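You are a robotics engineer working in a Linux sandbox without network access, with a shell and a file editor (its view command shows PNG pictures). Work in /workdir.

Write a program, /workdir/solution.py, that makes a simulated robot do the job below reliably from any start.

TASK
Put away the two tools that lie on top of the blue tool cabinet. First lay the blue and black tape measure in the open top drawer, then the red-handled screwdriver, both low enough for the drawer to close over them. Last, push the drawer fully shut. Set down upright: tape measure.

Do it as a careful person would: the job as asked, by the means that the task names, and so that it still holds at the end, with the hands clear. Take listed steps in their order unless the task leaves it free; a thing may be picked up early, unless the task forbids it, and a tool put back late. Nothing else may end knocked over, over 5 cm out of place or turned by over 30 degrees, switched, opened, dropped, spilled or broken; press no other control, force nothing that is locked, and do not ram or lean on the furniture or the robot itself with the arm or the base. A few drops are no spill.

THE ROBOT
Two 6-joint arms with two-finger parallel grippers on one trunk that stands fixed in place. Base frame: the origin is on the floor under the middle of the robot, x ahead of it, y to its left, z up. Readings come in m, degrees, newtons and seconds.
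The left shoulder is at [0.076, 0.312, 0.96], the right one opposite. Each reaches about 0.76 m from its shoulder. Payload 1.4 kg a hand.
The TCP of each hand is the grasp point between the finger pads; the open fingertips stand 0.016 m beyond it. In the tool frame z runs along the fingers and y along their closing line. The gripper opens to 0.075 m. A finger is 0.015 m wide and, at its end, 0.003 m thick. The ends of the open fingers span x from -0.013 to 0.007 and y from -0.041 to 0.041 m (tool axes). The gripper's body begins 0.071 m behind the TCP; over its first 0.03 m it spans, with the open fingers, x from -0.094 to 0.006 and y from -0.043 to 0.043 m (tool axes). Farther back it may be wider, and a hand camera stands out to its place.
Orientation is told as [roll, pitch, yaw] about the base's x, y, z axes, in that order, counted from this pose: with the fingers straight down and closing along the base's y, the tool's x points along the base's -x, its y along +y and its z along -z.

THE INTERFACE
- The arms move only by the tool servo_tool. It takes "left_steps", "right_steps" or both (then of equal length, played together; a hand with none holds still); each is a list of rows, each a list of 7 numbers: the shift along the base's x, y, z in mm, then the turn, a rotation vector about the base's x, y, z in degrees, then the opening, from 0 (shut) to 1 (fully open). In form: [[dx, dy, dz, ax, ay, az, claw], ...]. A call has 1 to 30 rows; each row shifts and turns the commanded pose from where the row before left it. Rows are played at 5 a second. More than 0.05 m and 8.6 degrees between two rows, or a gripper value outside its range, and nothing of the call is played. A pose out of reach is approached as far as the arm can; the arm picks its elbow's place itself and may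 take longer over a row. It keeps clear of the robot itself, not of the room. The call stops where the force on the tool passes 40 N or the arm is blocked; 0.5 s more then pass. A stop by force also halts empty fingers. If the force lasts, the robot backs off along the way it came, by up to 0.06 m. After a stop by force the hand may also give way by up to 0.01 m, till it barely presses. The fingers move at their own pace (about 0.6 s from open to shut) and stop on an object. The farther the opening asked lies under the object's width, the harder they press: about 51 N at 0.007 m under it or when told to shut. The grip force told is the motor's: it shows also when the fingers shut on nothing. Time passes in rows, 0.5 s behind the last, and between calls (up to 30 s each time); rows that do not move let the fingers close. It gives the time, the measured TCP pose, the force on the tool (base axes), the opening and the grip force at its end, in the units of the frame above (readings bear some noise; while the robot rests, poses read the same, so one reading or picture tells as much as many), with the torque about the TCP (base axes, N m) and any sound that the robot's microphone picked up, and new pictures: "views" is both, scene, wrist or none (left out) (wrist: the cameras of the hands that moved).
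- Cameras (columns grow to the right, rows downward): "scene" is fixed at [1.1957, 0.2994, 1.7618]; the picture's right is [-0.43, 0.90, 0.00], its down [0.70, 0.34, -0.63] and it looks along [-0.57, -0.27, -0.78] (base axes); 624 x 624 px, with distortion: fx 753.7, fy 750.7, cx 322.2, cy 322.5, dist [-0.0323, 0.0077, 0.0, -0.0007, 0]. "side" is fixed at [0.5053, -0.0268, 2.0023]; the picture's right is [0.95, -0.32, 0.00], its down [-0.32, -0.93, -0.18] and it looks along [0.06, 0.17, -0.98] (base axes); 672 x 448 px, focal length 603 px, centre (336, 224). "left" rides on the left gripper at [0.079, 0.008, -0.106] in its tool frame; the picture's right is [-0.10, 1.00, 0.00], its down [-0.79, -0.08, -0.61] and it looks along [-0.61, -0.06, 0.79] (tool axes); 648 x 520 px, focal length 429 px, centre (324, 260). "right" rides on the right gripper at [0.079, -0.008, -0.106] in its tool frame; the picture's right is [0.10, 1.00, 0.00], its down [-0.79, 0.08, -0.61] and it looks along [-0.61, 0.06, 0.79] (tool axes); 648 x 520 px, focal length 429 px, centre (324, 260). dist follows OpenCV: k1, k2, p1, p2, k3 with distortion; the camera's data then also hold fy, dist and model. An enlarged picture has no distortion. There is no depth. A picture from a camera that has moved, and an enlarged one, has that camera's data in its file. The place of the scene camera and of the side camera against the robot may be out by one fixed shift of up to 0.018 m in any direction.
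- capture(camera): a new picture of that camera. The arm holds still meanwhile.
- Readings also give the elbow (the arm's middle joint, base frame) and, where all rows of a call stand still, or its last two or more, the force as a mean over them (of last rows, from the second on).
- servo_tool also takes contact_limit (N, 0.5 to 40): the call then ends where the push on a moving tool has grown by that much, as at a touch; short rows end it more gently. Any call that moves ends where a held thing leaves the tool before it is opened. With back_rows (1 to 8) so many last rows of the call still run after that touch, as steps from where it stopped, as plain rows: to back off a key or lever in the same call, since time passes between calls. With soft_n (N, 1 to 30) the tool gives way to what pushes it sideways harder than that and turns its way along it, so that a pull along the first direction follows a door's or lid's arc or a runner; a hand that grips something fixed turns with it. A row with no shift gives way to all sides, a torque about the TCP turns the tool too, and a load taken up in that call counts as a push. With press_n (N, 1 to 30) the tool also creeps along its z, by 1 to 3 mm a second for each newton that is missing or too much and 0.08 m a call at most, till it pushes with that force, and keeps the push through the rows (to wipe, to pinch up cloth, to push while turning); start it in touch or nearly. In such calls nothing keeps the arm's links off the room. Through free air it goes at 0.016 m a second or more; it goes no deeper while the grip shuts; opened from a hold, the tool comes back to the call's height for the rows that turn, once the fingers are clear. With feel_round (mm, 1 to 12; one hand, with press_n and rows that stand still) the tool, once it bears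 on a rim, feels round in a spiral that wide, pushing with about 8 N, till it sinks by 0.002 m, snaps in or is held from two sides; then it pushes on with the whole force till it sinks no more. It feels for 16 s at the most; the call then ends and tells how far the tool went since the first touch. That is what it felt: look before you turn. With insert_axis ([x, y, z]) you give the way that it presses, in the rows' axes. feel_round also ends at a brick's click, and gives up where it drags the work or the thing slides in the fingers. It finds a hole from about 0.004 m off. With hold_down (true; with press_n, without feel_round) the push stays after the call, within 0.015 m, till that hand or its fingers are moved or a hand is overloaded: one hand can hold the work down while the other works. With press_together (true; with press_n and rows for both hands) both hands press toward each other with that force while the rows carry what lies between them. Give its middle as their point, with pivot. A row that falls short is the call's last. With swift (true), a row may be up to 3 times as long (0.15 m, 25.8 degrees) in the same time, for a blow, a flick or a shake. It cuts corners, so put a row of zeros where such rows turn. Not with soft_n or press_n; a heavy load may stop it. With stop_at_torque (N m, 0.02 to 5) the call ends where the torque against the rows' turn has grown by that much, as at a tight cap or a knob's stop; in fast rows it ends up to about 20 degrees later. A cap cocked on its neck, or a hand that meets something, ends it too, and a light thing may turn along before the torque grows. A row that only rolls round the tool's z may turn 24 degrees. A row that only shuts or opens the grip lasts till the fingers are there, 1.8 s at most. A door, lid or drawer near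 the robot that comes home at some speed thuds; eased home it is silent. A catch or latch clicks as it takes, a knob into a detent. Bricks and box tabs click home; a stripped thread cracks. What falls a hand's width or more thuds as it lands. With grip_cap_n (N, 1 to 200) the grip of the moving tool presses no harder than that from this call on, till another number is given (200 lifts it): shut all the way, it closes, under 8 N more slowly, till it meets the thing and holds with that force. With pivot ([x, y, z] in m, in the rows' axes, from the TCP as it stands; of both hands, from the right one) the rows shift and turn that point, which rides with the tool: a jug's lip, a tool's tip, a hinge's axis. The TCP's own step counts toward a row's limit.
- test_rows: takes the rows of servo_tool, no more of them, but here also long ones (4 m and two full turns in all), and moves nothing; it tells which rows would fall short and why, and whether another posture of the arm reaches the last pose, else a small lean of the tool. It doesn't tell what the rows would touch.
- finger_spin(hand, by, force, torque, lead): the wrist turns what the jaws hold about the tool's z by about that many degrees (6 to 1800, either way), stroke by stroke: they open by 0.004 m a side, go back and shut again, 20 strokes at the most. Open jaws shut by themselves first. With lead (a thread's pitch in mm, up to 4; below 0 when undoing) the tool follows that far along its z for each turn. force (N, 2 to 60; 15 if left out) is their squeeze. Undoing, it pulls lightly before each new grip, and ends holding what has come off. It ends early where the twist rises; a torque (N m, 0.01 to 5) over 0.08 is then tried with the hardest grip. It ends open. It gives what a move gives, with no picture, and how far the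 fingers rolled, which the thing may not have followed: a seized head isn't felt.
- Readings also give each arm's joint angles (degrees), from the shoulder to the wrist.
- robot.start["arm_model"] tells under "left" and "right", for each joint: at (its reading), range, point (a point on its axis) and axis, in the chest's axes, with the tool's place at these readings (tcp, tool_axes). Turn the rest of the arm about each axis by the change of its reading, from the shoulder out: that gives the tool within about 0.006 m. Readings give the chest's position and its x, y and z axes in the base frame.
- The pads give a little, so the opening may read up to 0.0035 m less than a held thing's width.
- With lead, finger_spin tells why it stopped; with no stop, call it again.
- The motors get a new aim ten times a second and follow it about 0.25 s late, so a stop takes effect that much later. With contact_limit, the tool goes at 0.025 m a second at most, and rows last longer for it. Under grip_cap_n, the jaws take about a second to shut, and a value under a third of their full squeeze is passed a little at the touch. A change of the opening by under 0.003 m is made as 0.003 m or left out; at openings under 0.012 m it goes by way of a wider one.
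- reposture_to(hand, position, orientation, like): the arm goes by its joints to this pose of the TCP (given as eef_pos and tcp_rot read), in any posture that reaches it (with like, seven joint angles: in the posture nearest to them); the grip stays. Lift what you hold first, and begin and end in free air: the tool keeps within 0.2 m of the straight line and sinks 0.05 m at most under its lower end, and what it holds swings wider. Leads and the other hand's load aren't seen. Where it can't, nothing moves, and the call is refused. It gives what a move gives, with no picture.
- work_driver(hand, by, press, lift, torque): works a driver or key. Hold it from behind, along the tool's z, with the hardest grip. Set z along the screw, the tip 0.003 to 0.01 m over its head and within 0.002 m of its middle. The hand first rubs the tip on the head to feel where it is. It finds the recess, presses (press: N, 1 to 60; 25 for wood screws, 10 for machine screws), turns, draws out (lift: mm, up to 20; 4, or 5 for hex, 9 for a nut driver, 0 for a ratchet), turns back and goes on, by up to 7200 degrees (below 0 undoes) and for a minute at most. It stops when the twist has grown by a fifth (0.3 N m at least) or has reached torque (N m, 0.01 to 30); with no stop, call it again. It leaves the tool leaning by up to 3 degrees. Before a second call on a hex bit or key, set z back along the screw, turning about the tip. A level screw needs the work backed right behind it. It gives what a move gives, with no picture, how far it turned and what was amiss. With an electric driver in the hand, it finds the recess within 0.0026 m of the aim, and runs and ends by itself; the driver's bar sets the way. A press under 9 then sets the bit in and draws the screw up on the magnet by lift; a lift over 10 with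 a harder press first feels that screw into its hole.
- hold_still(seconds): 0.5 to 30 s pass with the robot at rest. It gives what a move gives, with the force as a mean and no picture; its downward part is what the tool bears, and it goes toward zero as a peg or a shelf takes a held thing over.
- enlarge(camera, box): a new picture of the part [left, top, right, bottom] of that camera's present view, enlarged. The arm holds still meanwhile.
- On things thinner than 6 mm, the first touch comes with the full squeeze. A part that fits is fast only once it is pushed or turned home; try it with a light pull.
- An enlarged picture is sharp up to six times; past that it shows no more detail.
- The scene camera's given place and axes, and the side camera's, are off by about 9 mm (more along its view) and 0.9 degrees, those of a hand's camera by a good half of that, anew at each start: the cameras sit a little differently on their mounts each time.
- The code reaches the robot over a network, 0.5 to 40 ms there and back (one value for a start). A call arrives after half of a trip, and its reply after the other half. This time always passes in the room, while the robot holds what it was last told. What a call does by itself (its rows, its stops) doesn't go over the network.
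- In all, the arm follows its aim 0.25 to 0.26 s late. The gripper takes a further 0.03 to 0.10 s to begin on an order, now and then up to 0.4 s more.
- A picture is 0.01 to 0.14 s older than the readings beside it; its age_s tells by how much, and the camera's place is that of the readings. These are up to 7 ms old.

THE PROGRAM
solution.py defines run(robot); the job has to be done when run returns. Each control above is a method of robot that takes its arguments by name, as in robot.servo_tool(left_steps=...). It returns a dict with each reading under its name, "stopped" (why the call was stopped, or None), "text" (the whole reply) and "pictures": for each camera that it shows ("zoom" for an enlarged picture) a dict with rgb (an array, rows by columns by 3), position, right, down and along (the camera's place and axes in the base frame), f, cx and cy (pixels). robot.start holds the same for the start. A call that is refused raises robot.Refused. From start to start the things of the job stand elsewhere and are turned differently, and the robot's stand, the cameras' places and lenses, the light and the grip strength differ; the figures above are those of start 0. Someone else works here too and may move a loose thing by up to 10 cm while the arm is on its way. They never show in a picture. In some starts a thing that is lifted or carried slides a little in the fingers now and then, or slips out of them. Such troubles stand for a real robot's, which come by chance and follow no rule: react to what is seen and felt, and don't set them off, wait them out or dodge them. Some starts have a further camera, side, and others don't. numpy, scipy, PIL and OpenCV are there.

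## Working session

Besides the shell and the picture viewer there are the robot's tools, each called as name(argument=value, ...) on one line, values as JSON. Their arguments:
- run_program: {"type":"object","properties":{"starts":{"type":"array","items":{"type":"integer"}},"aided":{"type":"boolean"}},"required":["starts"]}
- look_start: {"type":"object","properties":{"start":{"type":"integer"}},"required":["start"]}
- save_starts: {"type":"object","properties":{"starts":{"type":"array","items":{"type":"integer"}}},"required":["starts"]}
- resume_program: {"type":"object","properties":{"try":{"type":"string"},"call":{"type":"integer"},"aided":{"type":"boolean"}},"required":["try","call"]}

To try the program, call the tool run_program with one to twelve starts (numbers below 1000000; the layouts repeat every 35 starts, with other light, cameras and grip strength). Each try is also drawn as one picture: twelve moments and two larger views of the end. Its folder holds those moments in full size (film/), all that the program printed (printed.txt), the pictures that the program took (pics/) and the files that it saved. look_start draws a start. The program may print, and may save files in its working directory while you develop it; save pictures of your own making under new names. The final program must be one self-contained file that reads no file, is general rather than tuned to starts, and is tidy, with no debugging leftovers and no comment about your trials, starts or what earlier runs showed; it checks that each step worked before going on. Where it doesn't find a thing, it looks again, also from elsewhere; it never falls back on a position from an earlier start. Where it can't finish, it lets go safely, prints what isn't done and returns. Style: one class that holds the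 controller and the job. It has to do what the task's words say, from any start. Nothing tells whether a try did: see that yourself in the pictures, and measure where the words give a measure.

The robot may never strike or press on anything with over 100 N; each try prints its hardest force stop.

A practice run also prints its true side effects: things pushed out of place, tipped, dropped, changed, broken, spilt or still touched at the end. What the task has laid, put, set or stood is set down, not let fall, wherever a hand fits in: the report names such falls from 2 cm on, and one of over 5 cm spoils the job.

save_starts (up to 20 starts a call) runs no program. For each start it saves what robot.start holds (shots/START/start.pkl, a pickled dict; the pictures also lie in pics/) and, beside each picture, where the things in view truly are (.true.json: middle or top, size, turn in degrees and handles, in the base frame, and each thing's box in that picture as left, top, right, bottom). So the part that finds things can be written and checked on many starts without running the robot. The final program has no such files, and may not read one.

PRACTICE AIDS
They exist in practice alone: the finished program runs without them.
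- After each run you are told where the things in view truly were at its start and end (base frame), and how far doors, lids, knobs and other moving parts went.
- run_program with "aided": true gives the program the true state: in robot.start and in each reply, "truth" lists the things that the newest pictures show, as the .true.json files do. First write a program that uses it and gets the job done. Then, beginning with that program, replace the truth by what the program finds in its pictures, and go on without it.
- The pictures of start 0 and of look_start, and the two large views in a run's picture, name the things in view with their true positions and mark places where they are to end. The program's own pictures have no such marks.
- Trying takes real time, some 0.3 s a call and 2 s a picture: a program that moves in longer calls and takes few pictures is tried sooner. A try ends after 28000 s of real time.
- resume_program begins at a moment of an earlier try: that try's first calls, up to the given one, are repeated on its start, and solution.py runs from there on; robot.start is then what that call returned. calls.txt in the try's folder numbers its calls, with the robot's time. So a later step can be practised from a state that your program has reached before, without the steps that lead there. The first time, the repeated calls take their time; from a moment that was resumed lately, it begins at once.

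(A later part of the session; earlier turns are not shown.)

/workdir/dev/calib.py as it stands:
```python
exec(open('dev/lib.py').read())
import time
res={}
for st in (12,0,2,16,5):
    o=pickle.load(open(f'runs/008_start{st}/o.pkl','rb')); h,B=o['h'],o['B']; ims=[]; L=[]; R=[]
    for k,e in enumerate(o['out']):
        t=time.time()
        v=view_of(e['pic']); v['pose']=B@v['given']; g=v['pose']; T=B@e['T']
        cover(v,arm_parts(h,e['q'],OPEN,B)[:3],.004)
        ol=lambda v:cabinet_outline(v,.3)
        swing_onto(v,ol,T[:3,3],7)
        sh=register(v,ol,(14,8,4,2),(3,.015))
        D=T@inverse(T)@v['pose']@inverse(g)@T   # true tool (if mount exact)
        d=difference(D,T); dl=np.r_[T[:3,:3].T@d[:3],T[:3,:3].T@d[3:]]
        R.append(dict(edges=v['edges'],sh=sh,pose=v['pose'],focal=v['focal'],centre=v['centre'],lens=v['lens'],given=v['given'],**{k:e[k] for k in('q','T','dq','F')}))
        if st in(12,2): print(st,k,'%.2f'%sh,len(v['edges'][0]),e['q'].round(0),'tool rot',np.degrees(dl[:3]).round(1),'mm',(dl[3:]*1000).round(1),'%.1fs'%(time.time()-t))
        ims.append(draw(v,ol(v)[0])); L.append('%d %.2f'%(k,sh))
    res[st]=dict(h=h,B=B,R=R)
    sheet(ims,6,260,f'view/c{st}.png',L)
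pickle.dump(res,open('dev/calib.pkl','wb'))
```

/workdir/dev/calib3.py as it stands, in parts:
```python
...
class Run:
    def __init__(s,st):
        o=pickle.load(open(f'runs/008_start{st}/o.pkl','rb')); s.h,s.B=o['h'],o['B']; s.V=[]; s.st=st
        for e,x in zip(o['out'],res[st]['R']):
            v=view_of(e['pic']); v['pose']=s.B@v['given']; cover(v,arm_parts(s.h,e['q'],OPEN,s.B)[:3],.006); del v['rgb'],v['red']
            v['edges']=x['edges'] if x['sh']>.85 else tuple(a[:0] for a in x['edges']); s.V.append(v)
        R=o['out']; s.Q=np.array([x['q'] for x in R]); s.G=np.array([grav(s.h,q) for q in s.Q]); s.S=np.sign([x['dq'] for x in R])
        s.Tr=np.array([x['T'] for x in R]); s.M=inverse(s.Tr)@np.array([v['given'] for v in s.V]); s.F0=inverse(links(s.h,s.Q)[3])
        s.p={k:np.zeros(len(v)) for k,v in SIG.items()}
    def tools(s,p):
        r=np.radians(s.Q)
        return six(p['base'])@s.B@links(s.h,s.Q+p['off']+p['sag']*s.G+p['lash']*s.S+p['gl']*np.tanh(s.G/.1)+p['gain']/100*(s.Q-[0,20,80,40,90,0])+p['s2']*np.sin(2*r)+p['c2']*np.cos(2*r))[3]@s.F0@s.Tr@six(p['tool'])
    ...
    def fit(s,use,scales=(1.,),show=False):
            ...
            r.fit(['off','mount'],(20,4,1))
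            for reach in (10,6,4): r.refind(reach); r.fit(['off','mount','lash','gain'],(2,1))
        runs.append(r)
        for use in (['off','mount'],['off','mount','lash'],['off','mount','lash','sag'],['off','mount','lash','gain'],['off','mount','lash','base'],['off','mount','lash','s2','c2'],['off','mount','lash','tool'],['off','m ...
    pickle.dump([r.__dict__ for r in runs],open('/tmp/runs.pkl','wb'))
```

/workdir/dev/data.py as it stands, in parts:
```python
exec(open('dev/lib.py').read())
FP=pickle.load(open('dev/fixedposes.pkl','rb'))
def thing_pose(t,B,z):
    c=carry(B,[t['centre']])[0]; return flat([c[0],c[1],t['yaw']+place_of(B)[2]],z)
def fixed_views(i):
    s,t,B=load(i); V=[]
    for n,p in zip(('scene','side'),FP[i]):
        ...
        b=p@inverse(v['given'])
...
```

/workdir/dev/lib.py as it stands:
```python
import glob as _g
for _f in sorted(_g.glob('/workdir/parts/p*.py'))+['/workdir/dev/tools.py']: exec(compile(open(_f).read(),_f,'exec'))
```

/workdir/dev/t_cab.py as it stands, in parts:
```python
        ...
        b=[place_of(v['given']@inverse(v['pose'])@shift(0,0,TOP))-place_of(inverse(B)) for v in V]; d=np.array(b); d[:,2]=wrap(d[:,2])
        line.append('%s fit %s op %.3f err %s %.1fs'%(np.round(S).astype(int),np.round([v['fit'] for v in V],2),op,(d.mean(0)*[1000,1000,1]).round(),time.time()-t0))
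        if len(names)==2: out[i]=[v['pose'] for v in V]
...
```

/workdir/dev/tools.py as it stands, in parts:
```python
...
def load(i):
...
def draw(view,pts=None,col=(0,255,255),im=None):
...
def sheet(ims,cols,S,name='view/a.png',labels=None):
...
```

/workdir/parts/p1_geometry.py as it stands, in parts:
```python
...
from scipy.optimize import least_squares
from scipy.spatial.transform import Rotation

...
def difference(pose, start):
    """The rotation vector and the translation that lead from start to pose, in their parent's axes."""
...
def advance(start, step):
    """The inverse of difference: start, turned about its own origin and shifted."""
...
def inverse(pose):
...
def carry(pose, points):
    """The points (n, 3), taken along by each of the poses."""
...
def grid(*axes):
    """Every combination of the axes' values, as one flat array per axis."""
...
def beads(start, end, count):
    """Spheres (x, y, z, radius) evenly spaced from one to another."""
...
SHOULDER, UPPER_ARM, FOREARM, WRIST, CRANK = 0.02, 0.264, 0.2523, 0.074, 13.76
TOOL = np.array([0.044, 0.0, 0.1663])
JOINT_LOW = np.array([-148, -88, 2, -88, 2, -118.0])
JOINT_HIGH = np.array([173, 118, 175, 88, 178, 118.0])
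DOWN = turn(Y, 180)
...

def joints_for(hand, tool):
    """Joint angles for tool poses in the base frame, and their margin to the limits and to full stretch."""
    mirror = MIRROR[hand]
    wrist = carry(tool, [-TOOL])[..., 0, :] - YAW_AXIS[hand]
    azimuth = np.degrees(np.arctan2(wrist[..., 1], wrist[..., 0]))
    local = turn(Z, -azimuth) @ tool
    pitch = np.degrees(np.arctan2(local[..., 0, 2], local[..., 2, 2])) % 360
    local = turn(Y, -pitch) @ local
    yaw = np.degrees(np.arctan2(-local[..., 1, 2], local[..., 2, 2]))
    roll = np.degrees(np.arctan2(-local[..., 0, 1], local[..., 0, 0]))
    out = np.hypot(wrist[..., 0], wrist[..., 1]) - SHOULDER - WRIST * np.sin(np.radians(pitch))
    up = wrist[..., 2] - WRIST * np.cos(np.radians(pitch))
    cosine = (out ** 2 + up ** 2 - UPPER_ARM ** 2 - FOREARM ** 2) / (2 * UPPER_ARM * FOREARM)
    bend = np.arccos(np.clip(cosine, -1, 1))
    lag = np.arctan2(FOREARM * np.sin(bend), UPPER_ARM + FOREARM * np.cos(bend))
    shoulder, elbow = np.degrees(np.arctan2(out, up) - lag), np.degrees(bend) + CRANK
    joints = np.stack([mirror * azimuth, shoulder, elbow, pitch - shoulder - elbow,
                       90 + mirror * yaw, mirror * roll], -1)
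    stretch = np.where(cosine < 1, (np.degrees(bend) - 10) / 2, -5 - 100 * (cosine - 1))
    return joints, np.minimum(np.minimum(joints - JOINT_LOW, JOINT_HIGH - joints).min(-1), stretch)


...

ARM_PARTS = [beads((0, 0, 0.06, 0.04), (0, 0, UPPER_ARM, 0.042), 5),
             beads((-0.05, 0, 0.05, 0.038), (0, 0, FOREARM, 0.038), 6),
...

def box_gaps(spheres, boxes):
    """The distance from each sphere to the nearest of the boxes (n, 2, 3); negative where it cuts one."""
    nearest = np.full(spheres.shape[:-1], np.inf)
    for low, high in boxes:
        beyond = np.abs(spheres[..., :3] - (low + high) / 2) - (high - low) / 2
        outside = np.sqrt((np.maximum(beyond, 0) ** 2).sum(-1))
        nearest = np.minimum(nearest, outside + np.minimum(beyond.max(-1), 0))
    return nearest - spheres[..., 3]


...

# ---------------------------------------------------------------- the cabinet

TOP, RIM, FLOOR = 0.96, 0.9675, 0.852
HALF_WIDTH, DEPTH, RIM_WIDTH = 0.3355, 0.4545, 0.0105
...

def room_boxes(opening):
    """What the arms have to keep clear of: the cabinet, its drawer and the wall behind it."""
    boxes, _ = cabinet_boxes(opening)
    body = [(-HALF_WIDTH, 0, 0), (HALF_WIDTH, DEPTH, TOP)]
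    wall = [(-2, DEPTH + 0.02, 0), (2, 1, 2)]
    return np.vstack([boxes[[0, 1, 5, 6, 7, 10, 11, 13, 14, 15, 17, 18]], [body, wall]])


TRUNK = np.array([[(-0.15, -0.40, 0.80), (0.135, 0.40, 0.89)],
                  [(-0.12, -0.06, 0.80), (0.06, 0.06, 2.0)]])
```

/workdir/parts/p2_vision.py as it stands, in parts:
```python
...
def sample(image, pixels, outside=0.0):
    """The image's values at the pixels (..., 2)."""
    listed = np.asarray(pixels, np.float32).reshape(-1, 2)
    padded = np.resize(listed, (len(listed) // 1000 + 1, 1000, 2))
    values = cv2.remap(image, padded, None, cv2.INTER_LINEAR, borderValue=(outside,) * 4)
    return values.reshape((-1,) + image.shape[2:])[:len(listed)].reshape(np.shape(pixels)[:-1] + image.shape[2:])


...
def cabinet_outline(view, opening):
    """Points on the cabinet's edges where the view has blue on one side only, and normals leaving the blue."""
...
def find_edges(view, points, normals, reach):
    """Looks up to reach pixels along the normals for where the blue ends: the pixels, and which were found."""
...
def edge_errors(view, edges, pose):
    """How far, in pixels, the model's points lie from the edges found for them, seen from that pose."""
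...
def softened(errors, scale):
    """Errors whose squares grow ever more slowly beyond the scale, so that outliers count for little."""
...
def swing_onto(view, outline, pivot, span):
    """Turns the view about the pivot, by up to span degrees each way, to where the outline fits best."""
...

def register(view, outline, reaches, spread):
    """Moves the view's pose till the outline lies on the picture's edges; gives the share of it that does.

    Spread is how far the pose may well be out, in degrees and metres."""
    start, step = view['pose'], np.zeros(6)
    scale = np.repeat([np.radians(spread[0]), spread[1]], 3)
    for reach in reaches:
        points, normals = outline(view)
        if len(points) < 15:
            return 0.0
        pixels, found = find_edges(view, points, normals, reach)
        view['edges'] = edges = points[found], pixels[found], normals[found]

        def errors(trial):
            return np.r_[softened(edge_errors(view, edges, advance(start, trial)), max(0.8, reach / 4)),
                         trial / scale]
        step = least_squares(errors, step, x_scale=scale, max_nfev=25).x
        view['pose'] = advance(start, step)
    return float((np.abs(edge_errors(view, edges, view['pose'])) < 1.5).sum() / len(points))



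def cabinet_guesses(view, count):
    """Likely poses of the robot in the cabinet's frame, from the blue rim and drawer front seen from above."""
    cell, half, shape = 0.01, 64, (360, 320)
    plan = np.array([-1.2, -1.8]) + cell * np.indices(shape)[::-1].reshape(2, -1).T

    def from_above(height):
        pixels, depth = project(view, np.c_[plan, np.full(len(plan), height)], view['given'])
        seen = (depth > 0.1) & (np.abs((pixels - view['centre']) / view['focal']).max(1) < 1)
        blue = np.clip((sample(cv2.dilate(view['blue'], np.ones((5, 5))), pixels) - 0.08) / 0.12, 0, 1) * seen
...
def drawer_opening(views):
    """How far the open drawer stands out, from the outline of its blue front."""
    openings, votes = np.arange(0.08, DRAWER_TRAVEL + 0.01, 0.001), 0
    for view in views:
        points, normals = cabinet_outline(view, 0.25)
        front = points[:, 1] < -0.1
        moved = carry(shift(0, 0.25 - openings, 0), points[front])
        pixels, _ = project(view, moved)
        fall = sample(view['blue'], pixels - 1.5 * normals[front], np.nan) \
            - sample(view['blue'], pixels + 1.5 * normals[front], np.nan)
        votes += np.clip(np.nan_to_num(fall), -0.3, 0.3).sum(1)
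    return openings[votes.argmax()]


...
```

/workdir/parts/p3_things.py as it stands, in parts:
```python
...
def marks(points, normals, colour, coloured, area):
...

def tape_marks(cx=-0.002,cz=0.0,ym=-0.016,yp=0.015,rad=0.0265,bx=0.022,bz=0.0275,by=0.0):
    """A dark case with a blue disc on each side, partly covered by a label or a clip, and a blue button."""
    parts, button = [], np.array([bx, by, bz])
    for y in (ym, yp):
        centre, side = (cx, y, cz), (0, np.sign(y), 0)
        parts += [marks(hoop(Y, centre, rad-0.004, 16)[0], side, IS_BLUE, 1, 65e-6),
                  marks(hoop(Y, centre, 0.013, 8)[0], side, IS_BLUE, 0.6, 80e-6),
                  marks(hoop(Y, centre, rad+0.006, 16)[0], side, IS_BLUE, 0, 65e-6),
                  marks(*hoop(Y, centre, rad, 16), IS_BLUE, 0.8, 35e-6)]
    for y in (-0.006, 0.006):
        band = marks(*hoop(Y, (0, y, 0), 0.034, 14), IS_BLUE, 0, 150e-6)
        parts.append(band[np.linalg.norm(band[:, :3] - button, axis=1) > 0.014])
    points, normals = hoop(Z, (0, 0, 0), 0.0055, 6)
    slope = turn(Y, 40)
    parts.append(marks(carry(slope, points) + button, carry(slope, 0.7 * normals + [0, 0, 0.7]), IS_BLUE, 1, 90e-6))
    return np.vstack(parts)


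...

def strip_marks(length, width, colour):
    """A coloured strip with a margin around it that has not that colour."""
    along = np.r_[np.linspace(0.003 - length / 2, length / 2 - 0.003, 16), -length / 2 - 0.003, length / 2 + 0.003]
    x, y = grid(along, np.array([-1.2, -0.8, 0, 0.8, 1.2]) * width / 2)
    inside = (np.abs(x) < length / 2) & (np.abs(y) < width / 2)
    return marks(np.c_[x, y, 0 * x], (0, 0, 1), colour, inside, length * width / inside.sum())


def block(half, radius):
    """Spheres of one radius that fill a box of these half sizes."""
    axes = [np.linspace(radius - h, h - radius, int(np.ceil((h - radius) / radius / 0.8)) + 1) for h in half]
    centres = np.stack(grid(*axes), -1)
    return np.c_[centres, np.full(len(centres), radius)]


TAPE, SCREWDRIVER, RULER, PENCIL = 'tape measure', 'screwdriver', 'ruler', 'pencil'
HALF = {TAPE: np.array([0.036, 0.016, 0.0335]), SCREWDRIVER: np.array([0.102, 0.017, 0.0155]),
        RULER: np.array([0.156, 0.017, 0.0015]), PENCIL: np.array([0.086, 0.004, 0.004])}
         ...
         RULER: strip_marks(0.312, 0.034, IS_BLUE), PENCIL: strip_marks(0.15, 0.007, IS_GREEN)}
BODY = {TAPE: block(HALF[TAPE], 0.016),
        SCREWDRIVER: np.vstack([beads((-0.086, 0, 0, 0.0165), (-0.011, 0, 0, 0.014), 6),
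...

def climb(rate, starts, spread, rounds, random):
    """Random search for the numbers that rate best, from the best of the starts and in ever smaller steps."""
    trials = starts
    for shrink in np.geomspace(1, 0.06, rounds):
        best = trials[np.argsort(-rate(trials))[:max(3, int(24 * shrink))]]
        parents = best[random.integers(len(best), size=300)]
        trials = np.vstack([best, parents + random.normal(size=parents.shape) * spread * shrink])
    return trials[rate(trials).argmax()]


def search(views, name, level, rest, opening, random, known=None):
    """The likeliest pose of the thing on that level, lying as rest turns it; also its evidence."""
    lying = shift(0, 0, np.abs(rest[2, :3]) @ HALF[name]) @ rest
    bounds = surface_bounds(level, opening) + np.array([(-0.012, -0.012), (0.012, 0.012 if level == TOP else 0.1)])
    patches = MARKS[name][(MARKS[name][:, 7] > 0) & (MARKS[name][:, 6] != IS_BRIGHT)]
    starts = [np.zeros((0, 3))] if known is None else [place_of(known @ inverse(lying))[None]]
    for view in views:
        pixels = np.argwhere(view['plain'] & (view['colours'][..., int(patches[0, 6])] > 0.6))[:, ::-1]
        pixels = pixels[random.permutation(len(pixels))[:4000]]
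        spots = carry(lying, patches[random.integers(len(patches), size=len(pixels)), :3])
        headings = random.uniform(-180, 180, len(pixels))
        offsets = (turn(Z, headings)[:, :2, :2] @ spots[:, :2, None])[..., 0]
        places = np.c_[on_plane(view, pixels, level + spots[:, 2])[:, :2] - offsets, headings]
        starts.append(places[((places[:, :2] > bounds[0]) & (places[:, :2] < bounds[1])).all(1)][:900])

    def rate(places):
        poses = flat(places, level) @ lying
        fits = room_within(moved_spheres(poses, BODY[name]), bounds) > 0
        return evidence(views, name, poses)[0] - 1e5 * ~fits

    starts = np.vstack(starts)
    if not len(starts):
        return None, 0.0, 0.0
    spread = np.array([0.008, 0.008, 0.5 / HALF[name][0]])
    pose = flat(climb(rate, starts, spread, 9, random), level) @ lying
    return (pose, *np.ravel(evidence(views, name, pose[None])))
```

```bash
cd /workdir; python3 - <<'EOF'
s=open('parts/p1_geometry.py').read()
a=s.index('TOP, RIM, FLOOR'); b=s.index('def room_boxes')
s=s[:a]+'''TOP, RIM, FLOOR = 0.96, 0.967, 0.852
HALF_WIDTH, DEPTH, RIM_WIDTH = 0.34, 0.46, 0.009
DRAWER_HALF_WIDTH, DRAWER_INSIDE, DRAWER_TRAVEL = 0.3, 0.018, 0.375
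PULL_FRONT, PULL_HEIGHT = -0.037, 0.912
OTHER, BLUE, MIXED = 0, 1, 2


def cabinet_boxes(opening):
    """The cabinet as boxes (n, 2, 3), with the drawer drawn out that far, and how each box looks."""
    a, t, d, s = HALF_WIDTH, RIM_WIDTH, DRAWER_HALF_WIDTH, opening
    below = TOP - 1e-4
    parts = [((-a, 0, 0.95), (a, t, RIM), BLUE),
             ((-a, DEPTH - t, 0.95), (a, DEPTH, RIM), BLUE),
             ((-a, 0, 0.9285), (a, DEPTH, below), BLUE),
             ((-a, DEPTH - t, 0.2), (a, DEPTH, below), BLUE),
             ((t - a, t, 0.955), (a - t, DEPTH - t, TOP), OTHER),
             ((-0.3145, 0.0017 - s, 0.845), (0.3145, 0.016 - s, 0.925), BLUE),
             ((-0.292, PULL_FRONT - s, 0.902), (0.292, 0.0017 - s, 0.923), OTHER),
             ((-d, 0.016 - s, 0.846), (d, 0.422 - s, FLOOR), OTHER),
             ((-d, 0.0159 - s, 0.846), (d, DRAWER_INSIDE - s, 0.908), OTHER),
             ((-d, 0.03, 0.84), (d, DEPTH - t, 0.9285), OTHER),
             ((-0.317, PULL_FRONT, 0.2), (0.317, 0.03, 0.84), MIXED)]
    for side in (-1, 1):
        parts += [((side * a, 0, 0.95), (side * (a - t), DEPTH, RIM), BLUE),
                  ((side * a, 0, 0.2), (side * 0.317, DEPTH, below), BLUE),
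                  ((side * d, 0.016 - s, 0.846), (side * 0.303, 0.422 - s, 0.908), OTHER),
                  ((side * 0.303, 0.016 - s, 0.846), (side * 0.316, 0.422 - s, 0.89), MIXED)]
    return np.sort([part[:2] for part in parts], axis=1), np.array([part[2] for part in parts])


'''+s[b:]
open('parts/p1_geometry.py','w').write(s)
s=open('dev/tools.py').read().replace('.0767','.081'); open('dev/tools.py','w').write(s)
s=open('dev/calib.py').read().replace("h,B=o['h'],o['B']","h,B=o['h'],load(st)[2]").replace('if st in(12,2)','if 0'); open('dev/calib.py','w').write(s)
s=open('dev/calib3.py').read().replace("s.h,s.B=o['h'],o['B']","s.h,s.B=o['h'],load(st)[2]").replace("['off','mount','lash','s2','c2'],['off','mount','lash','tool'],['off','mount','lash','f','k1','c']","").replace("r.fit(['off','mount','lash','gain'],(2,1))","r.fit(['off','mount','lash','base'],(2,1))"); open('dev/calib3.py','w').write(s)
EOF
python3 dev/calib.py; python3 dev/calib3.py; python3 dev/t_cab.py | cut -d'|' -f1,2 | cut -d']' -f2- | tr '\n' ';'
```

```text
12 off mount | med 0.92 p80 2.29 tcp [ 2.  -1.3  3.5] mount [ -1.7  -6.5 -12.4]
12 off mount lash | med 0.75 p80 1.91 tcp [ 2.1 -1.2  1.7] mount [ -0.3  -4.2 -12.5]
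12 off mount lash sag | med 0.65 p80 1.62 tcp [ 0.1 -2.4  2.6] mount [ -0.3  -4.5 -10. ]
       off [-0.19 -1.9   1.58 -1.71 -0.47  5.08] lash [-0.04  0.01 -0.03 -0.01  0.07 -0.13] sag [ 0.    0.09 -0.    0.14  0.47  0.  ]
12 off mount lash gain | med 0.52 p80 1.45 tcp [-0.4 -2.3  2.7] mount [ -0.2  -4.9 -10.5]
12 off mount lash base | med 0.42 p80 0.94 tcp [-3.  -2.1  0.1] mount [-0.5 -3.7 -7.6]
       off [-0.79  1.06 -0.3  -1.38 -0.52  5.  ] lash [-0.13 -0.02 -0.01 -0.01 -0.06 -0.07] base [ 0.89 -0.49 -0.73  3.27  4.66  6.1 ]
0 off mount | med 0.99 p80 2.18 tcp [-0.4  1.  -1.7] mount [ 2.9  1.  -0.9]
0 off mount lash | med 0.76 p80 1.64 tcp [ 1.2  1.1 -1.8] mount [ 2.   1.8 -2.6]
0 off mount lash sag | med 0.63 p80 1.52 tcp [ 1.4  1.1 -3.1] mount [ 1.9  3.3 -3.1]
       off [-0.3  -0.26  1.31 -0.81 -0.65 -2.29] lash [-0.14 -0.11 -0.05 -0.09 -0.04 -0.  ] sag [ 0.    0.05 -0.11 -0.12 -0.53  0.  ]
0 off mount lash gain | med 0.63 p80 1.54 tcp [ 1.3  1.1 -3. ] mount [ 1.8  2.9 -2.7]
0 off mount lash base | med 0.58 p80 1.34 tcp [ 0.2  0.7 -2.7] mount [ 2.7  2.6 -1.1]
       off [-0.9   0.6   0.25 -0.5  -0.85 -2.16] lash [-0.18 -0.04 -0.05 -0.06 -0.06 -0.05] base [ 0.32 -0.6  -0.55  7.34  0.5   4.08]
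2 off mount | med 0.69 p80 2.18 tcp [-2.3  1.4 -1.1] mount [ 2.1  0.6 -2.4]
2 off mount lash | med 0.66 p80 1.52 tcp [-1.6  1.2 -2.6] mount [ 1.1  2.1 -1. ]
2 off mount lash sag | med 0.54 p80 1.32 tcp [-0.2  1.4 -4. ] mount [ 1.1  2.9 -0.9]
       off [-0.33 -1.22  2.82 -2.46 -0.42 -0.72] lash [-0.11 -0.05 -0.04 -0.03 -0.05 -0.15] sag [ 0.    0.06 -0.12  0.27 -0.18  0.  ]
2 off mount lash gain | med 0.53 p80 1.33 tcp [ 0.1  1.3 -3.9] mount [ 0.9  3.  -1. ]
2 off mount lash base | med 0.52 p80 1.14 tcp [ 0.9  1.9 -4.1] mount [ 1.2  3.5 -1.2]
       off [-0.48  0.15  0.3  -0.98 -0.46 -0.65] lash [-0.15 -0.02 -0.04 -0.04 -0.05 -0.08] base [ 0.27  0.43  0.4  -4.98  3.15 -1.07]
16 off mount | med 1.35 p80 4.36 tcp [-10.4  -2.3 -10.1] mount [-3.8  1.2  9.5]
16 off mount lash | med 0.84 p80 2.64 tcp [ -8.3  -1.7 -10.3] mount [-3.1  0.4  9.3]
16 off mount lash sag | med 0.71 p80 2.02 tcp [ -9.6  -1.7 -11.5] mount [-3.1  1.2  9.5]
       off [-0.13 -0.04  2.78  2.26 -0.69 -4.15] lash [-0.22 -0.1  -0.05  0.1  -0.06 -0.04] sag [ 0.    0.06 -0.35  0.36 -0.32  0.  ]
16 off mount lash gain | med 0.72 p80 2.48 tcp [ -7.1  -1.4 -11.2] mount [-3.8  0.5  9.5]
16 off mount lash base | med 0.60 p80 1.42 tcp [  0.4  -2.2 -11.3] mount [-2.7  1.4  9.5]
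       off [ 0.42  0.85  0.13  3.26 -0.33 -4.44] lash [-0.18 -0.03 -0.01  0.   -0.04 -0.01] base [-0.2  -0.35  0.74 14.71  0.57  0.52]
5 off mount | med 0.77 p80 1.74 tcp [-2.   0.6 -1.5] mount [  5.4  -1.7 -14.8]
5 off mount lash | med 0.65 p80 1.60 tcp [-0.9  1.1 -2.5] mount [  5.1  -1.9 -15.8]
5 off mount lash sag | med 0.60 p80 1.40 tcp [-0.7  1.6 -3.5] mount [  4.9  -1.3 -15.5]
       off [-0.09  0.27  0.26 -0.32  0.38  0.24] lash [-0.14  0.    0.04  0.06 -0.08 -0.1 ] sag [ 0.   -0.    0.02  0.05 -0.7   0.  ]
5 off mount lash gain | med 0.56 p80 1.33 tcp [-0.9  1.4 -3.2] mount [  4.9  -1.3 -15.2]
5 off mount lash base | med 0.45 p80 0.99 tcp [-2.6  1.7 -3.4] mount [  4.6  -1.2 -13.7]
       off [-0.8   1.07 -0.    0.1   0.18  0.61] lash [-0.15 -0.03 -0.   -0.02 -0.06 -0.02] base [ 0.8  -0.52 -0.92  8.3   5.42  6.99]
 fit [0.86 0.93] op 0.300 err [28.  4.  0.] 4.0s ; fit [0.97 0.93] op 0.299 err [-7.  4.  0.] 4.2s ; fit [0.97 0.92] op 0.301 err [ 2. -3. -1.] 3.9s ; fit [0.95 0.98] op 0.303 err [10. 10. -0.] 4.0s ; fit [0.95 0.88] op 0.301 err [ 0. -5.  0.] 4.1s ; fit [0.98 0.95] op 0.301 err [-4.  4.  1.] 3.8s ; fit [0.91 0.99] op 0.301 err [12.  2. -0.] 3.8s ; fit [0.96 0.98] op 0.301 err [-8.  3. -0.] 3.6s ; fit [0.85 0.99] op 0.301 err [-10.   9.   0.] 3.5s ; fit [0.97 0.99] op 0.299 err [-5. 16. -0.] 3.6s ; fit [0.96 0.98] op 0.300 err [14. -9.  0.] 3.8s ; fit [0.94 0.9 ] op 0.301 err [ -0. -16.  -0.] 3.7s ; fit [0.82 0.98] op 0.300 err [-9.  0.  0.] 3.8s ; fit [0.92 0.95] op 0.301 err [ 3.  8. -0.] 3.7s ; fit [0.93 0.96] op 0.301 err [ 0.  4. -0.] 3.7s ; fit [0.9  0.97] op 0.302 err [ 12. -16.  -0.] 3.7s ; fit [0.96 0.91] op 0.300 err [-5. -4. -0.] 3.7s ; fit [0.86 0.95] op 0.300 err [13.  3. -0.] 3.6s ; fit [0.87 0.97] op 0.300 err [ 15. -12.   0.] 3.5s ; fit [0.92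 0.97] op 0.300 err [-3.  5.  0.] 3.6s ;
```

```bash
cd /workdir
python3 - <<'EOF'
s=open('parts/p1_geometry.py').read()
a=s.index('def box_gaps'); b=s.index('# ---------------------------------------------------------------- the cabinet')
s=s[:a]+'''def gaps(spheres, obstacles):
    """The distance from each sphere to the nearest obstacle, each a pose with its boxes (n, 2, 3)."""
    listed = spheres.reshape(-1, 4)
    nearest = np.full(len(listed), 9.0, np.float32)
    for pose, boxes in obstacles:
        centres = carry(inverse(pose), listed[:, :3]).T.astype(np.float32, order='C')
        for low, high in np.asarray(boxes, np.float32)[..., None]:
            beyond = np.maximum(low - centres, centres - high)
            outside = np.sqrt((np.maximum(beyond, 0) ** 2).sum(0))
            nearest = np.minimum(nearest, outside + np.minimum(beyond.max(0), 0))
    return (nearest - listed[:, 3]).reshape(spheres.shape[:-1])


'''+s[b:]
a=s.index('TRUNK = np.array')
s=s[:a].rstrip()+'\n'
s=s.replace('''ARM_PARTS = [beads((0, 0, 0.06, 0.04), (0, 0, UPPER_ARM, 0.042), 5),''','''TRUNK = np.array([[(-0.15, -0.40, 0.80), (0.135, 0.40, 0.89)], [(-0.12, -0.06, 0.80), (0.06, 0.06, 2.0)],
                  [(0.02, 0.26, 0.89), (0.10, 0.34, 0.98)], [(0.02, -0.34, 0.89), (0.10, -0.26, 0.98)]])
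LINK_BOXES = [[[(-0.04, -0.04, 0), (0.04, 0.04, 0.3)]], [[(-0.085, -0.04, -0.04), (0.04, 0.04, 0.29)]],
              [[(-0.1, -0.04, -0.08), (0.04, 0.04, 0.04)]], [[(-0.105, -0.062, -0.19), (0.105, 0.062, 0.017)]]]
ARM_PARTS = [beads((0, 0, 0.14, 0.04), (0, 0, UPPER_ARM, 0.042), 3),''')
s=s.replace("JOINT_LOW = np.array([-148, -88, 2, -88, 2, -118.0])\nJOINT_HIGH = np.array([173, 118, 175, 88, 178, 118.0])","JOINT_LOW = np.array([-140, -80, 2, -88, 10, -118.0])\nJOINT_HIGH = np.array([140, 110, 160, 89, 170, 118.0])\nFRICTION = np.array([0.22, 0.5, 0.47, 0.33, 0.27, 0.32])  # by how much each joint trails its command")
s=s.replace('def joints_for(hand, tool):\n    """Joint angles for tool poses in the base frame, and their margin to the limits and to full stretch."""','def joints_for(hand, tool, offset=0.0):\n    """Joint angles for tool poses in the base frame, and their margin to the limits and to full stretch."""')
s=s.replace("    return joints, np.minimum(np.minimum(joints - JOINT_LOW, JOINT_HIGH - joints).min(-1), stretch)","    limits = np.minimum(joints - offset - JOINT_LOW, JOINT_HIGH - joints + offset).min(-1)\n    return joints, np.minimum(limits, stretch)")
s=s.replace("from scipy.spatial.transform","from scipy.sparse.csgraph import shortest_path\nfrom scipy.spatial.transform")
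open('parts/p1_geometry.py','w').write(s)
s=open('parts/p3_things.py').read()
s=s.replace('def tape_marks(cx=-0.002,cz=0.0,ym=-0.016,yp=0.015,rad=0.0265,bx=0.022,bz=0.0275,by=0.0)','def tape_marks()').replace('[bx, by, bz]','[0.022, 0, 0.0275]').replace('(ym, yp)','(-0.016, 0.015)').replace('(cx, y, cz)','(-0.002, y, 0)').replace('rad-0.004','0.0225').replace('rad+0.006','0.0325').replace('centre, rad, 16','centre, 0.0265, 16')
a=s.index('def strip_marks'); b=s.index('def block')
s=s[:a]+'''def strip_marks(length, width, colour):
    """A coloured strip, seen from either face, with a margin around it that has not that colour."""
    x, y = grid(np.linspace(-1, 1, 21) * (length / 2 - 0.003), np.linspace(-1, 1, 5))
    border = np.resize([0.0008, 0.0025, 0.0045], len(x)) * np.minimum(width / 0.015, 1)
    y = np.sign(y) * (width / 2 + np.where(np.abs(y) == 1, border, -border))
    ends, sides = grid(np.array([-0.005, -0.001, 0.001, 0.005]) + length / 2, np.array([-0.3, 0, 0.3]) * width)
    x, y = np.r_[x, ends, -ends], np.r_[y, sides, sides]
    inside = (np.abs(x) < length / 2) & (np.abs(y) < width / 2)
    return np.vstack([marks(np.c_[x, y, 0 * x], (0, 0, side), colour, inside, length * width / inside.sum())
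                      for side in (1, -1)])


'''+s[b:]
s=s.replace('''BODY = {TAPE''','''BOXES = {name: [[-half, half]] for name, half in HALF.items()}
BOXES[SCREWDRIVER] = [[-HALF[SCREWDRIVER], (0.002, 0.017, 0.0155)], [(0, -0.004, -0.007), (0.102, 0.004, 0.003)]]
BODY = {TAPE''')
a=s.index('def climb'); b=s.index('def search')
s=s[:a]+'''def climb(rate, starts, spread, random):
    """Random search for the numbers that rate best: from several unlike starts, in ever smaller steps."""
    ranked, best = starts[np.argsort(-rate(starts))], []
    while len(ranked) and len(best) < 24:
        best.append(ranked[0])
        ranked = ranked[np.abs((ranked - ranked[0]) / spread).max(1) > 2]
    best = np.array(best)
    for shrink in np.geomspace(1, 0.05, 10):
        steps = random.normal(size=(len(best), 300 // len(best), len(spread))) * spread * shrink
        steps[:, 0] = 0
        trials = best[:, None] + steps
        ratings = rate(trials.reshape(-1, len(spread))).reshape(len(best), -1)
        order = np.argsort(-ratings.max(1))[:max(1, int(24 * shrink))]
        best = trials[order, ratings.argmax(1)[order]]
    return best[0]


'''+s[b:]
s=s.replace('climb(rate, starts, spread, 9, random)','climb(rate, starts, spread, random)')
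open('parts/p3_things.py','w').write(s)
EOF
python3 dev/t_things.py
```

```text
 0| -7   2  -1  729 0.73|-17   1  -0 1126 0.55|-19  -0  -0 5332 0.56| -4   1   0  293 0.33| -8   3  -2  540 0.86|-19  -1  -0 1207 0.96|-19   0  -1 3371 0.70|0.7s
 1| -1   4  -5  422 0.75| -3  -0  -1 1161 0.97|  0   1  -1 3671 0.59| -5  -0   1  173 0.29|  0   5  -7  305 0.78| -1  -2  -2  641 0.96|  3   1  -1 2107 0.63|0.6s
 2| -4   1   5  882 0.83| -1   4  -1 1449 0.98|  1  -1  -1 5711 0.61| -4   3   1  360 0.37| -5   1   6  633 0.90| -1   4  -1  774 0.97|  1  -1  -0 3270 0.63|0.7s
 3| -2   1   1  549 0.72| -3   1   0 1217 0.83| -3  -3  -0 4651 0.61| 11  -6   0  227 0.31| -2   2  -0  403 0.81| -5   2  -2 1039 0.97| -2  -4  -1 3571 0.68|0.7s
 4| -0  -0  -2  835 0.96| -1   4  -0 1085 0.96|  0  -2  -1 4112 0.56| -3   2   0  264 0.33|  1  -1  -7  709 1.00| -1   5  -1  612 0.93| -3  -2  -1 2764 0.60|0.7s
 5|  1  -1   2  572 0.71| -1  -1  -1 1715 0.98|  1   3  -1 6653 0.67| -4   3   1  359 0.36| -2   4   6  305 0.75| -0  -3  -1  894 0.99| -2  -1  -1 3373 0.65|0.7s
 6| -1   3  -6  660 0.79| -1   3   1 1058 0.89|  2   1  -0 4378 0.65| 13  -2   2  162 0.25| -1   3  -7  443 0.82| -0   4   3  595 0.89|  2   1  -0 2467 0.68|0.7s
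 7|  0   3  -3  613 0.73| -2   0  -0 1472 0.92| -0   1  -0 4718 0.65| -4   1  -0  240 0.35|  0   5  -7  446 0.81| -0  -3  -2  793 0.97|  0  -1  -1 2065 0.64|0.7s
 8|  6  -1  -6  696 0.67|  1  -1   1 1434 0.97| 11   2  -1 4735 0.57| 12  -2  -0  280 0.34|  8   0  -1  571 0.90|  3  -1   1  792 0.96| 12   1  -0 3036 0.68|0.7s
 9| -1  -3   3  778 0.88|  2  -2   0 1385 0.90|  3   1  -0 4401 0.61| 15   3   1  252 0.36| -1  -4   5  536 0.93|  4  -3   1  855 0.91|  4   1  -0 2493 0.66|0.7s
10| -1   4  -7  584 0.72| -3   3   1 1148 0.92|  0   2  -1 4324 0.68| -4   3   0  211 0.35|  2   4  -8  446 0.83| -2   3   1  640 0.92|  4   3  -1 2104 0.71|0.7s
11| -0  -2  -7  820 0.84| -4   1  -1 1381 0.95|  1   1  -1 3874 0.67| -3   3   1  158 0.36|  4  -2  -8  588 0.98| -5  -0  -2  685 0.99|  2   9  -4  804 0.63|0.7s
12| -2   1  -2  551 0.73| -1  -1  -1 1446 0.87|  1   3  -1 4192 0.60| 11   3   1  234 0.35| -3  -1   4  328 0.72|  3  -2  -2  947 0.95| -0   2  -1 2250 0.71|0.7s
13| -5  -2   6  651 0.82|  2   4   0 1485 0.99| -0  -0  -0 4820 0.62| -5   1   0  282 0.38| -4  -2   6  464 0.84|  4   1   1  912 1.00| -1  -0  -1 2735 0.64|0.7s
14| -2   1   2  918 0.88| -3  -1   1 1345 0.88|  3   3  -1 3271 0.59| 11   4   1  154 0.36| -2   0  -3  750 0.89| -7   1   1  698 0.83|  5  -0   1  930 0.62|0.7s
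15| -1   1  -1  725 0.82| -1   0  -0 1251 0.94|  2   0  -1 3684 0.64| -5   1  -0  170 0.38| -3  -3  -5  522 0.92| -4   2  -0  637 0.94|  2   3  -2 1176 0.53|0.7s
16|  1  -0   6  776 0.85| -1   3  -0 1412 0.98|  4  -0  -0 3613 0.63| 13   4   2   -5 -0.01|  1   0   6  549 0.90| -1   3   0  852 0.97|  4  -0  -1 2644 0.64|0.7s
17| -2  -1   3  826 0.85| -4  -2   1 1362 0.93| -1   3  -0 4735 0.58| -3   0   0  331 0.41| -4  -2   0  591 0.96| -4  -2   1  673 0.90| -3   0  -1 2388 0.60|0.7s
18| -0  -3   4  956 0.87| -2  -0  -1 1906 0.98| -2   1  -1 7641 0.72| -5   2  -0   93 0.09| -6  -0   7  588 0.90| -4  -2  -2 1061 0.98| -1   3  -1 4328 0.75|0.7s
19|  1   1   3  749 0.81| -1   4   2 1330 0.77|  0   3  -1 5312 0.65| 11   5   1  276 0.36| -1  -0   4  488 0.88|  1   6   3  911 0.98|  0   3  -1 2409 0.71|0.7s
```

```bash
cd /workdir; python3 - <<'EOF'
s=open('parts/p2_vision.py').read()
a=s.index('def register'); b=s.index('def cabinet_guesses')
s=s[:a]+'''def match_edges(view, outline, reach):
    """Notes in the view the picture's edges near the outline, and the share of the outline that lies on one."""
    points, normals = outline(view)
    pixels, found = find_edges(view, points, normals, reach)
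    view['edges'] = points[found], pixels[found], normals[found]
    view['count'] = int((np.abs(edge_errors(view, view['edges'], view['pose'])) < 2).sum())
    view['share'] = view['count'] / (len(points) + 3)


def register(view, outline, reaches, expected, spread):
    """Moves the view till the outline lies on the picture's edges.

    Spread is how far it may well be from the expected pose: three angles, then three lengths."""
    scale = np.r_[np.radians(spread[:3]), spread[3:], 0.4]
    step = np.r_[difference(view['pose'], expected), 0]

    def errors(trial, reach):
        misses = edge_errors(view, view['edges'], advance(expected, trial[:6])) + trial[6]
        return np.r_[0.4 * softened(misses, max(0.8, reach / 4)), trial / scale]

    for reach in reaches:
        match_edges(view, outline, reach)
        step = least_squares(errors, step, x_scale=scale, max_nfev=25, args=(reach,)).x
        view['pose'] = advance(expected, step[:6])
    match_edges(view, outline, 2)


'''+s[b:]
a=s.index('    for view in views:\n        view[\'pose\'] = base @ view[\'given\']')
s=s[:a]+'''    spread = (0.5, 0.5, 2, 0.04, 0.04, 0.008)
    for view in views:
        view['pose'] = base @ view['given']
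        swing_onto(view, rim, view['pose'][:3, 3], 2.5)
        register(view, rim, (8, 4), base @ view['given'], spread)
    opening = drawer_opening(views)
    for view in views:
        register(view, lambda seen: cabinet_outline(seen, opening), (6, 3, 2), base @ view['given'], spread)
    return sum(view['count'] * (1 - 0.4 / (view['share'] + 0.01)) for view in views), drawer_opening(views)
'''
s=s.replace('''    listed = np.asarray(pixels, np.float32).reshape(-1, 2)
    padded = np.resize(listed, (len(listed) // 1000 + 1, 1000, 2))''','''    listed = np.asarray(pixels, np.float32).reshape(-1, 2)
    padded = np.pad(listed, ((0, 1000 - len(listed) % 1000), (0, 0))).reshape(-1, 1000, 2)''')
open('parts/p2_vision.py','w').write(s)
s=open('dev/t_cab.py').read().replace("v['fit']","v['share']"); open('dev/t_cab.py','w').write(s)
EOF
python3 dev/t_cab.py | sed 's/  */ /g'; python3 dev/t_things.py | cut -d'|' -f1,3,4,7,8
```

```text
0 | [308 21 -49 308 77 18] fit [0.85 0.93] op 0.301 err [18. 2. -0.] 4.3s | [ 95 25 -27] fit [0.84] op 0.295 err [34. -1. 0.] 1.6s
1 | [568 538 4 567 -34 0] fit [0.98 0.99] op 0.301 err [-8. 4. 0.] 4.4s | [238 192 62] fit [0.98] op 0.299 err [-17. 19. -0.] 1.7s
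2 | [442 36 8 440 12 36] fit [0.99 0.92] op 0.301 err [ 2. -3. -1.] 4.5s | [251 26 49] fit [0.98] op 0.300 err [13. -1. -1.] 1.8s
3 | [ 457 -193 -176 455 7 -104] fit [0.96 0.99] op 0.299 err [10. 6. 0.] 4.6s | [104 -19 -90] fit [0.96] op 0.296 err [ 7. 18. 0.] 1.7s
4 | [543 -20 26 541 33 20] fit [0.99 0.95] op 0.302 err [ 0. -7. 0.] 4.6s | [251 28 74] fit [0.99] op 0.300 err [ -5. -10. -0.] 1.8s
5 | [ 347 77 -124 347 24 161] fit [0.98 0.91] op 0.298 err [-3. -0. 1.] 4.6s | [211 45 -59] fit [0.98] op 0.299 err [-10. 2. 0.] 1.8s
6 | [162 45 46 524 18 23] fit [0.91 0.99] op 0.301 err [12. 2. -0.] 4.5s | [90 16 7] fit [0.64] op 0.299 err [126. -5. -1.] 1.7s
7 | [387 50 106 388 44 -57] fit [0.98 0.97] op 0.300 err [-6. 1. -0.] 4.0s | [195 53 37] fit [0.98] op 0.299 err [-3. -7. 0.] 1.6s
8 | [ 327 136 -119 327 136 -93] fit [0.86 0.98] op 0.301 err [-8. 5. 0.] 3.8s | [111 57 -55] fit [0.86] op 0.297 err [-11. 13. 1.] 1.5s
9 | [545 64 -8 548 -3 70] fit [0.94 0.99] op 0.299 err [-3. 15. -0.] 4.0s | [206 50 4] fit [0.93] op 0.295 err [-2. 12. 0.] 1.5s
10 | [475 14 -93 482 54 312] fit [0.96 0.98] op 0.301 err [13. -7. 0.] 4.1s | [186 25 -34] fit [0.95] op 0.301 err [ 14. -19. 1.] 1.5s
11 | [248 186 -1 355 336 27] fit [0.95 0.98] op 0.302 err [ -1. -17. -0.] 3.9s | [109 82 16] fit [0.83] op 0.292 err [-29. 17. -0.] 1.5s
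12 | [425 68 247 425 59 39] fit [0.86 0.98] op 0.300 err [-9. -0. 1.] 4.1s | [125 38 -47] fit [0.86] op 0.301 err [-13. -7. 1.] 1.6s
13 | [498 6 4 499 5 -3] fit [0.93 0.99] op 0.300 err [ 5. 8. -0.] 3.9s | [218 -1 34] fit [0.93] op 0.300 err [15. 9. -0.] 1.5s
14 | [426 10 92 426 125 31] fit [0.92 0.98] op 0.300 err [-1. 5. -0.] 3.9s | [117 28 58] fit [0.92] op 0.300 err [ 0. 3. -0.] 1.5s
15 | [ 427 -159 81 428 80 137] fit [0.97 0.98] op 0.302 err [ 11. -15. -0.] 4.1s | [227 -68 89] fit [0.97] op 0.301 err [ 24. -22. 0.] 1.6s
16 | [359 -27 34 473 -26 1] fit [0.96 0.98] op 0.299 err [-4. -5. -0.] 4.0s | [128 -1 29] fit [0.79] op 0.282 err [ 16. -21. 0.] 1.5s
17 | [ 408 156 100 405 153 -144] fit [0.98 0.95] op 0.300 err [13. 3. -0.] 3.9s | [156 112 -39] fit [0.91] op 0.295 err [ 6. 17. -0.] 1.5s
18 | [ 351 -140 -10 353 96 -5] fit [0.87 0.98] op 0.299 err [ 15. -13. 0.] 3.7s | [141 -51 -9] fit [0.86] op 0.298 err [ 13. -23. 1.] 1.5s
19 | [351 3 -38 372 -37 -1] fit [0.94 0.97] op 0.300 err [-2. 5. 0.] 4.2s | [118 4 21] fit [0.87] op 0.299 err [ 3. -1. 0.] 1.6s
 0| -4   1  -1 1867 0.93| -4   2  -0 6219 0.65| -7   1  -1 1221 1.00| -5   2  -0 3430 0.71
 1| -2  -0  -0 1157 0.97|  3   0  -1 3619 0.59| -3  -1  -1  641 0.96|  3   1  -1 2108 0.63
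 2| -1   4  -1 1451 0.98|  1  -0  -1 5663 0.61| -1   4  -1  774 0.97| -2  -2  -1 3220 0.62
 3|  0   2   0 1389 0.95| -1   1  -1 4649 0.61|  0   2  -2 1027 0.97| -0   1  -1 3552 0.68
 4| -0   4  -1 1090 0.96| -3  -2  -1 4112 0.56| -0   4  -1  613 0.93| -3  -2  -1 2797 0.60
 5| -3  -2  -1 1750 0.99| -3   4  -1 7156 0.71| -3  -3  -1  895 0.98| -3   2  -1 3579 0.68
 6| -1   3   1 1060 0.89|  1   1  -0 4378 0.65| -0   3   2  596 0.89|  2   1  -0 2463 0.68
 7| -2   0  -1 1412 0.89| -1   2  -0 4786 0.66|  0  -3  -2  798 0.97|  1   0  -1 2104 0.65
 8|  1  -1   1 1432 0.97|  5   3  -0 5030 0.60|  2  -0   0  786 0.97|  6   1  -1 2973 0.67
 9|  0  -2   0 1423 0.93|  1   3  -1 4523 0.62|  1  -3   1  856 0.91|  2   2  -0 2583 0.68
10| -4   4   1 1144 0.92|  0   1  -1 4275 0.67| -3   4   1  640 0.92|  3   1  -1 2099 0.71
11| -4   1  -0 1410 0.96|  1   1  -1 3746 0.65| -5  -0  -2  686 0.99|  3   9  -4  799 0.63
12|  1  -1  -1 1373 0.83| -2   2  -1 4191 0.60|  4  -2  -2  947 0.95| -1   1  -1 2243 0.71
13|  1   3   0 1464 0.97|  0   0  -1 4830 0.62|  3   1   1  914 1.00|  3   1  -1 2787 0.65
14| -3  -1   1 1350 0.88|  3   2  -1 3158 0.58| -7   1   1  700 0.83|  5   5  -2  945 0.63
15| -2   1  -1 1265 0.94|  2   1  -1 3670 0.63| -4   2  -0  638 0.94|  3   4  -2 1179 0.53
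16| -2   2   0 1418 0.98|  4   1  -1 3636 0.63| -1   2   0  854 0.97|  4   1  -1 2683 0.65
17| -3  -1   1 1365 0.93| -2   1  -1 4678 0.57| -3  -1   1  670 0.90| -3   3  -0 2374 0.60
18| -3  -0  -1 1917 0.98| -2   2  -1 7728 0.72| -3  -2  -2 1063 0.98| -1   3  -1 4393 0.76
19|  0   4   2 1303 0.76| -2   2  -1 5242 0.65|  3   4   3  912 0.98| -2   2  -1 2405 0.71
```

```bash
cd /workdir; cat > /tmp/a.py <<'EOF'
exec(open('dev/data.py').read())
ims=[];L=[]
for i in (0,6,8,16):
    V,t,B=fixed_views(i); v=V[0]; ol=lambda v:cabinet_outline(v,.3); match_edges(v,ol,4)
    im=draw(v,ol(v)[0],(0,0,255)); e=edge_errors(v,v['edges'],v['pose']); draw(v,v['edges'][0][abs(e)<1.2],(0,255,0),im); ims.append(im); L.append(i)
sheet(ims,2,560,labels=L)
EOF
python3 /tmp/a.py
```

```text
(no output)
```

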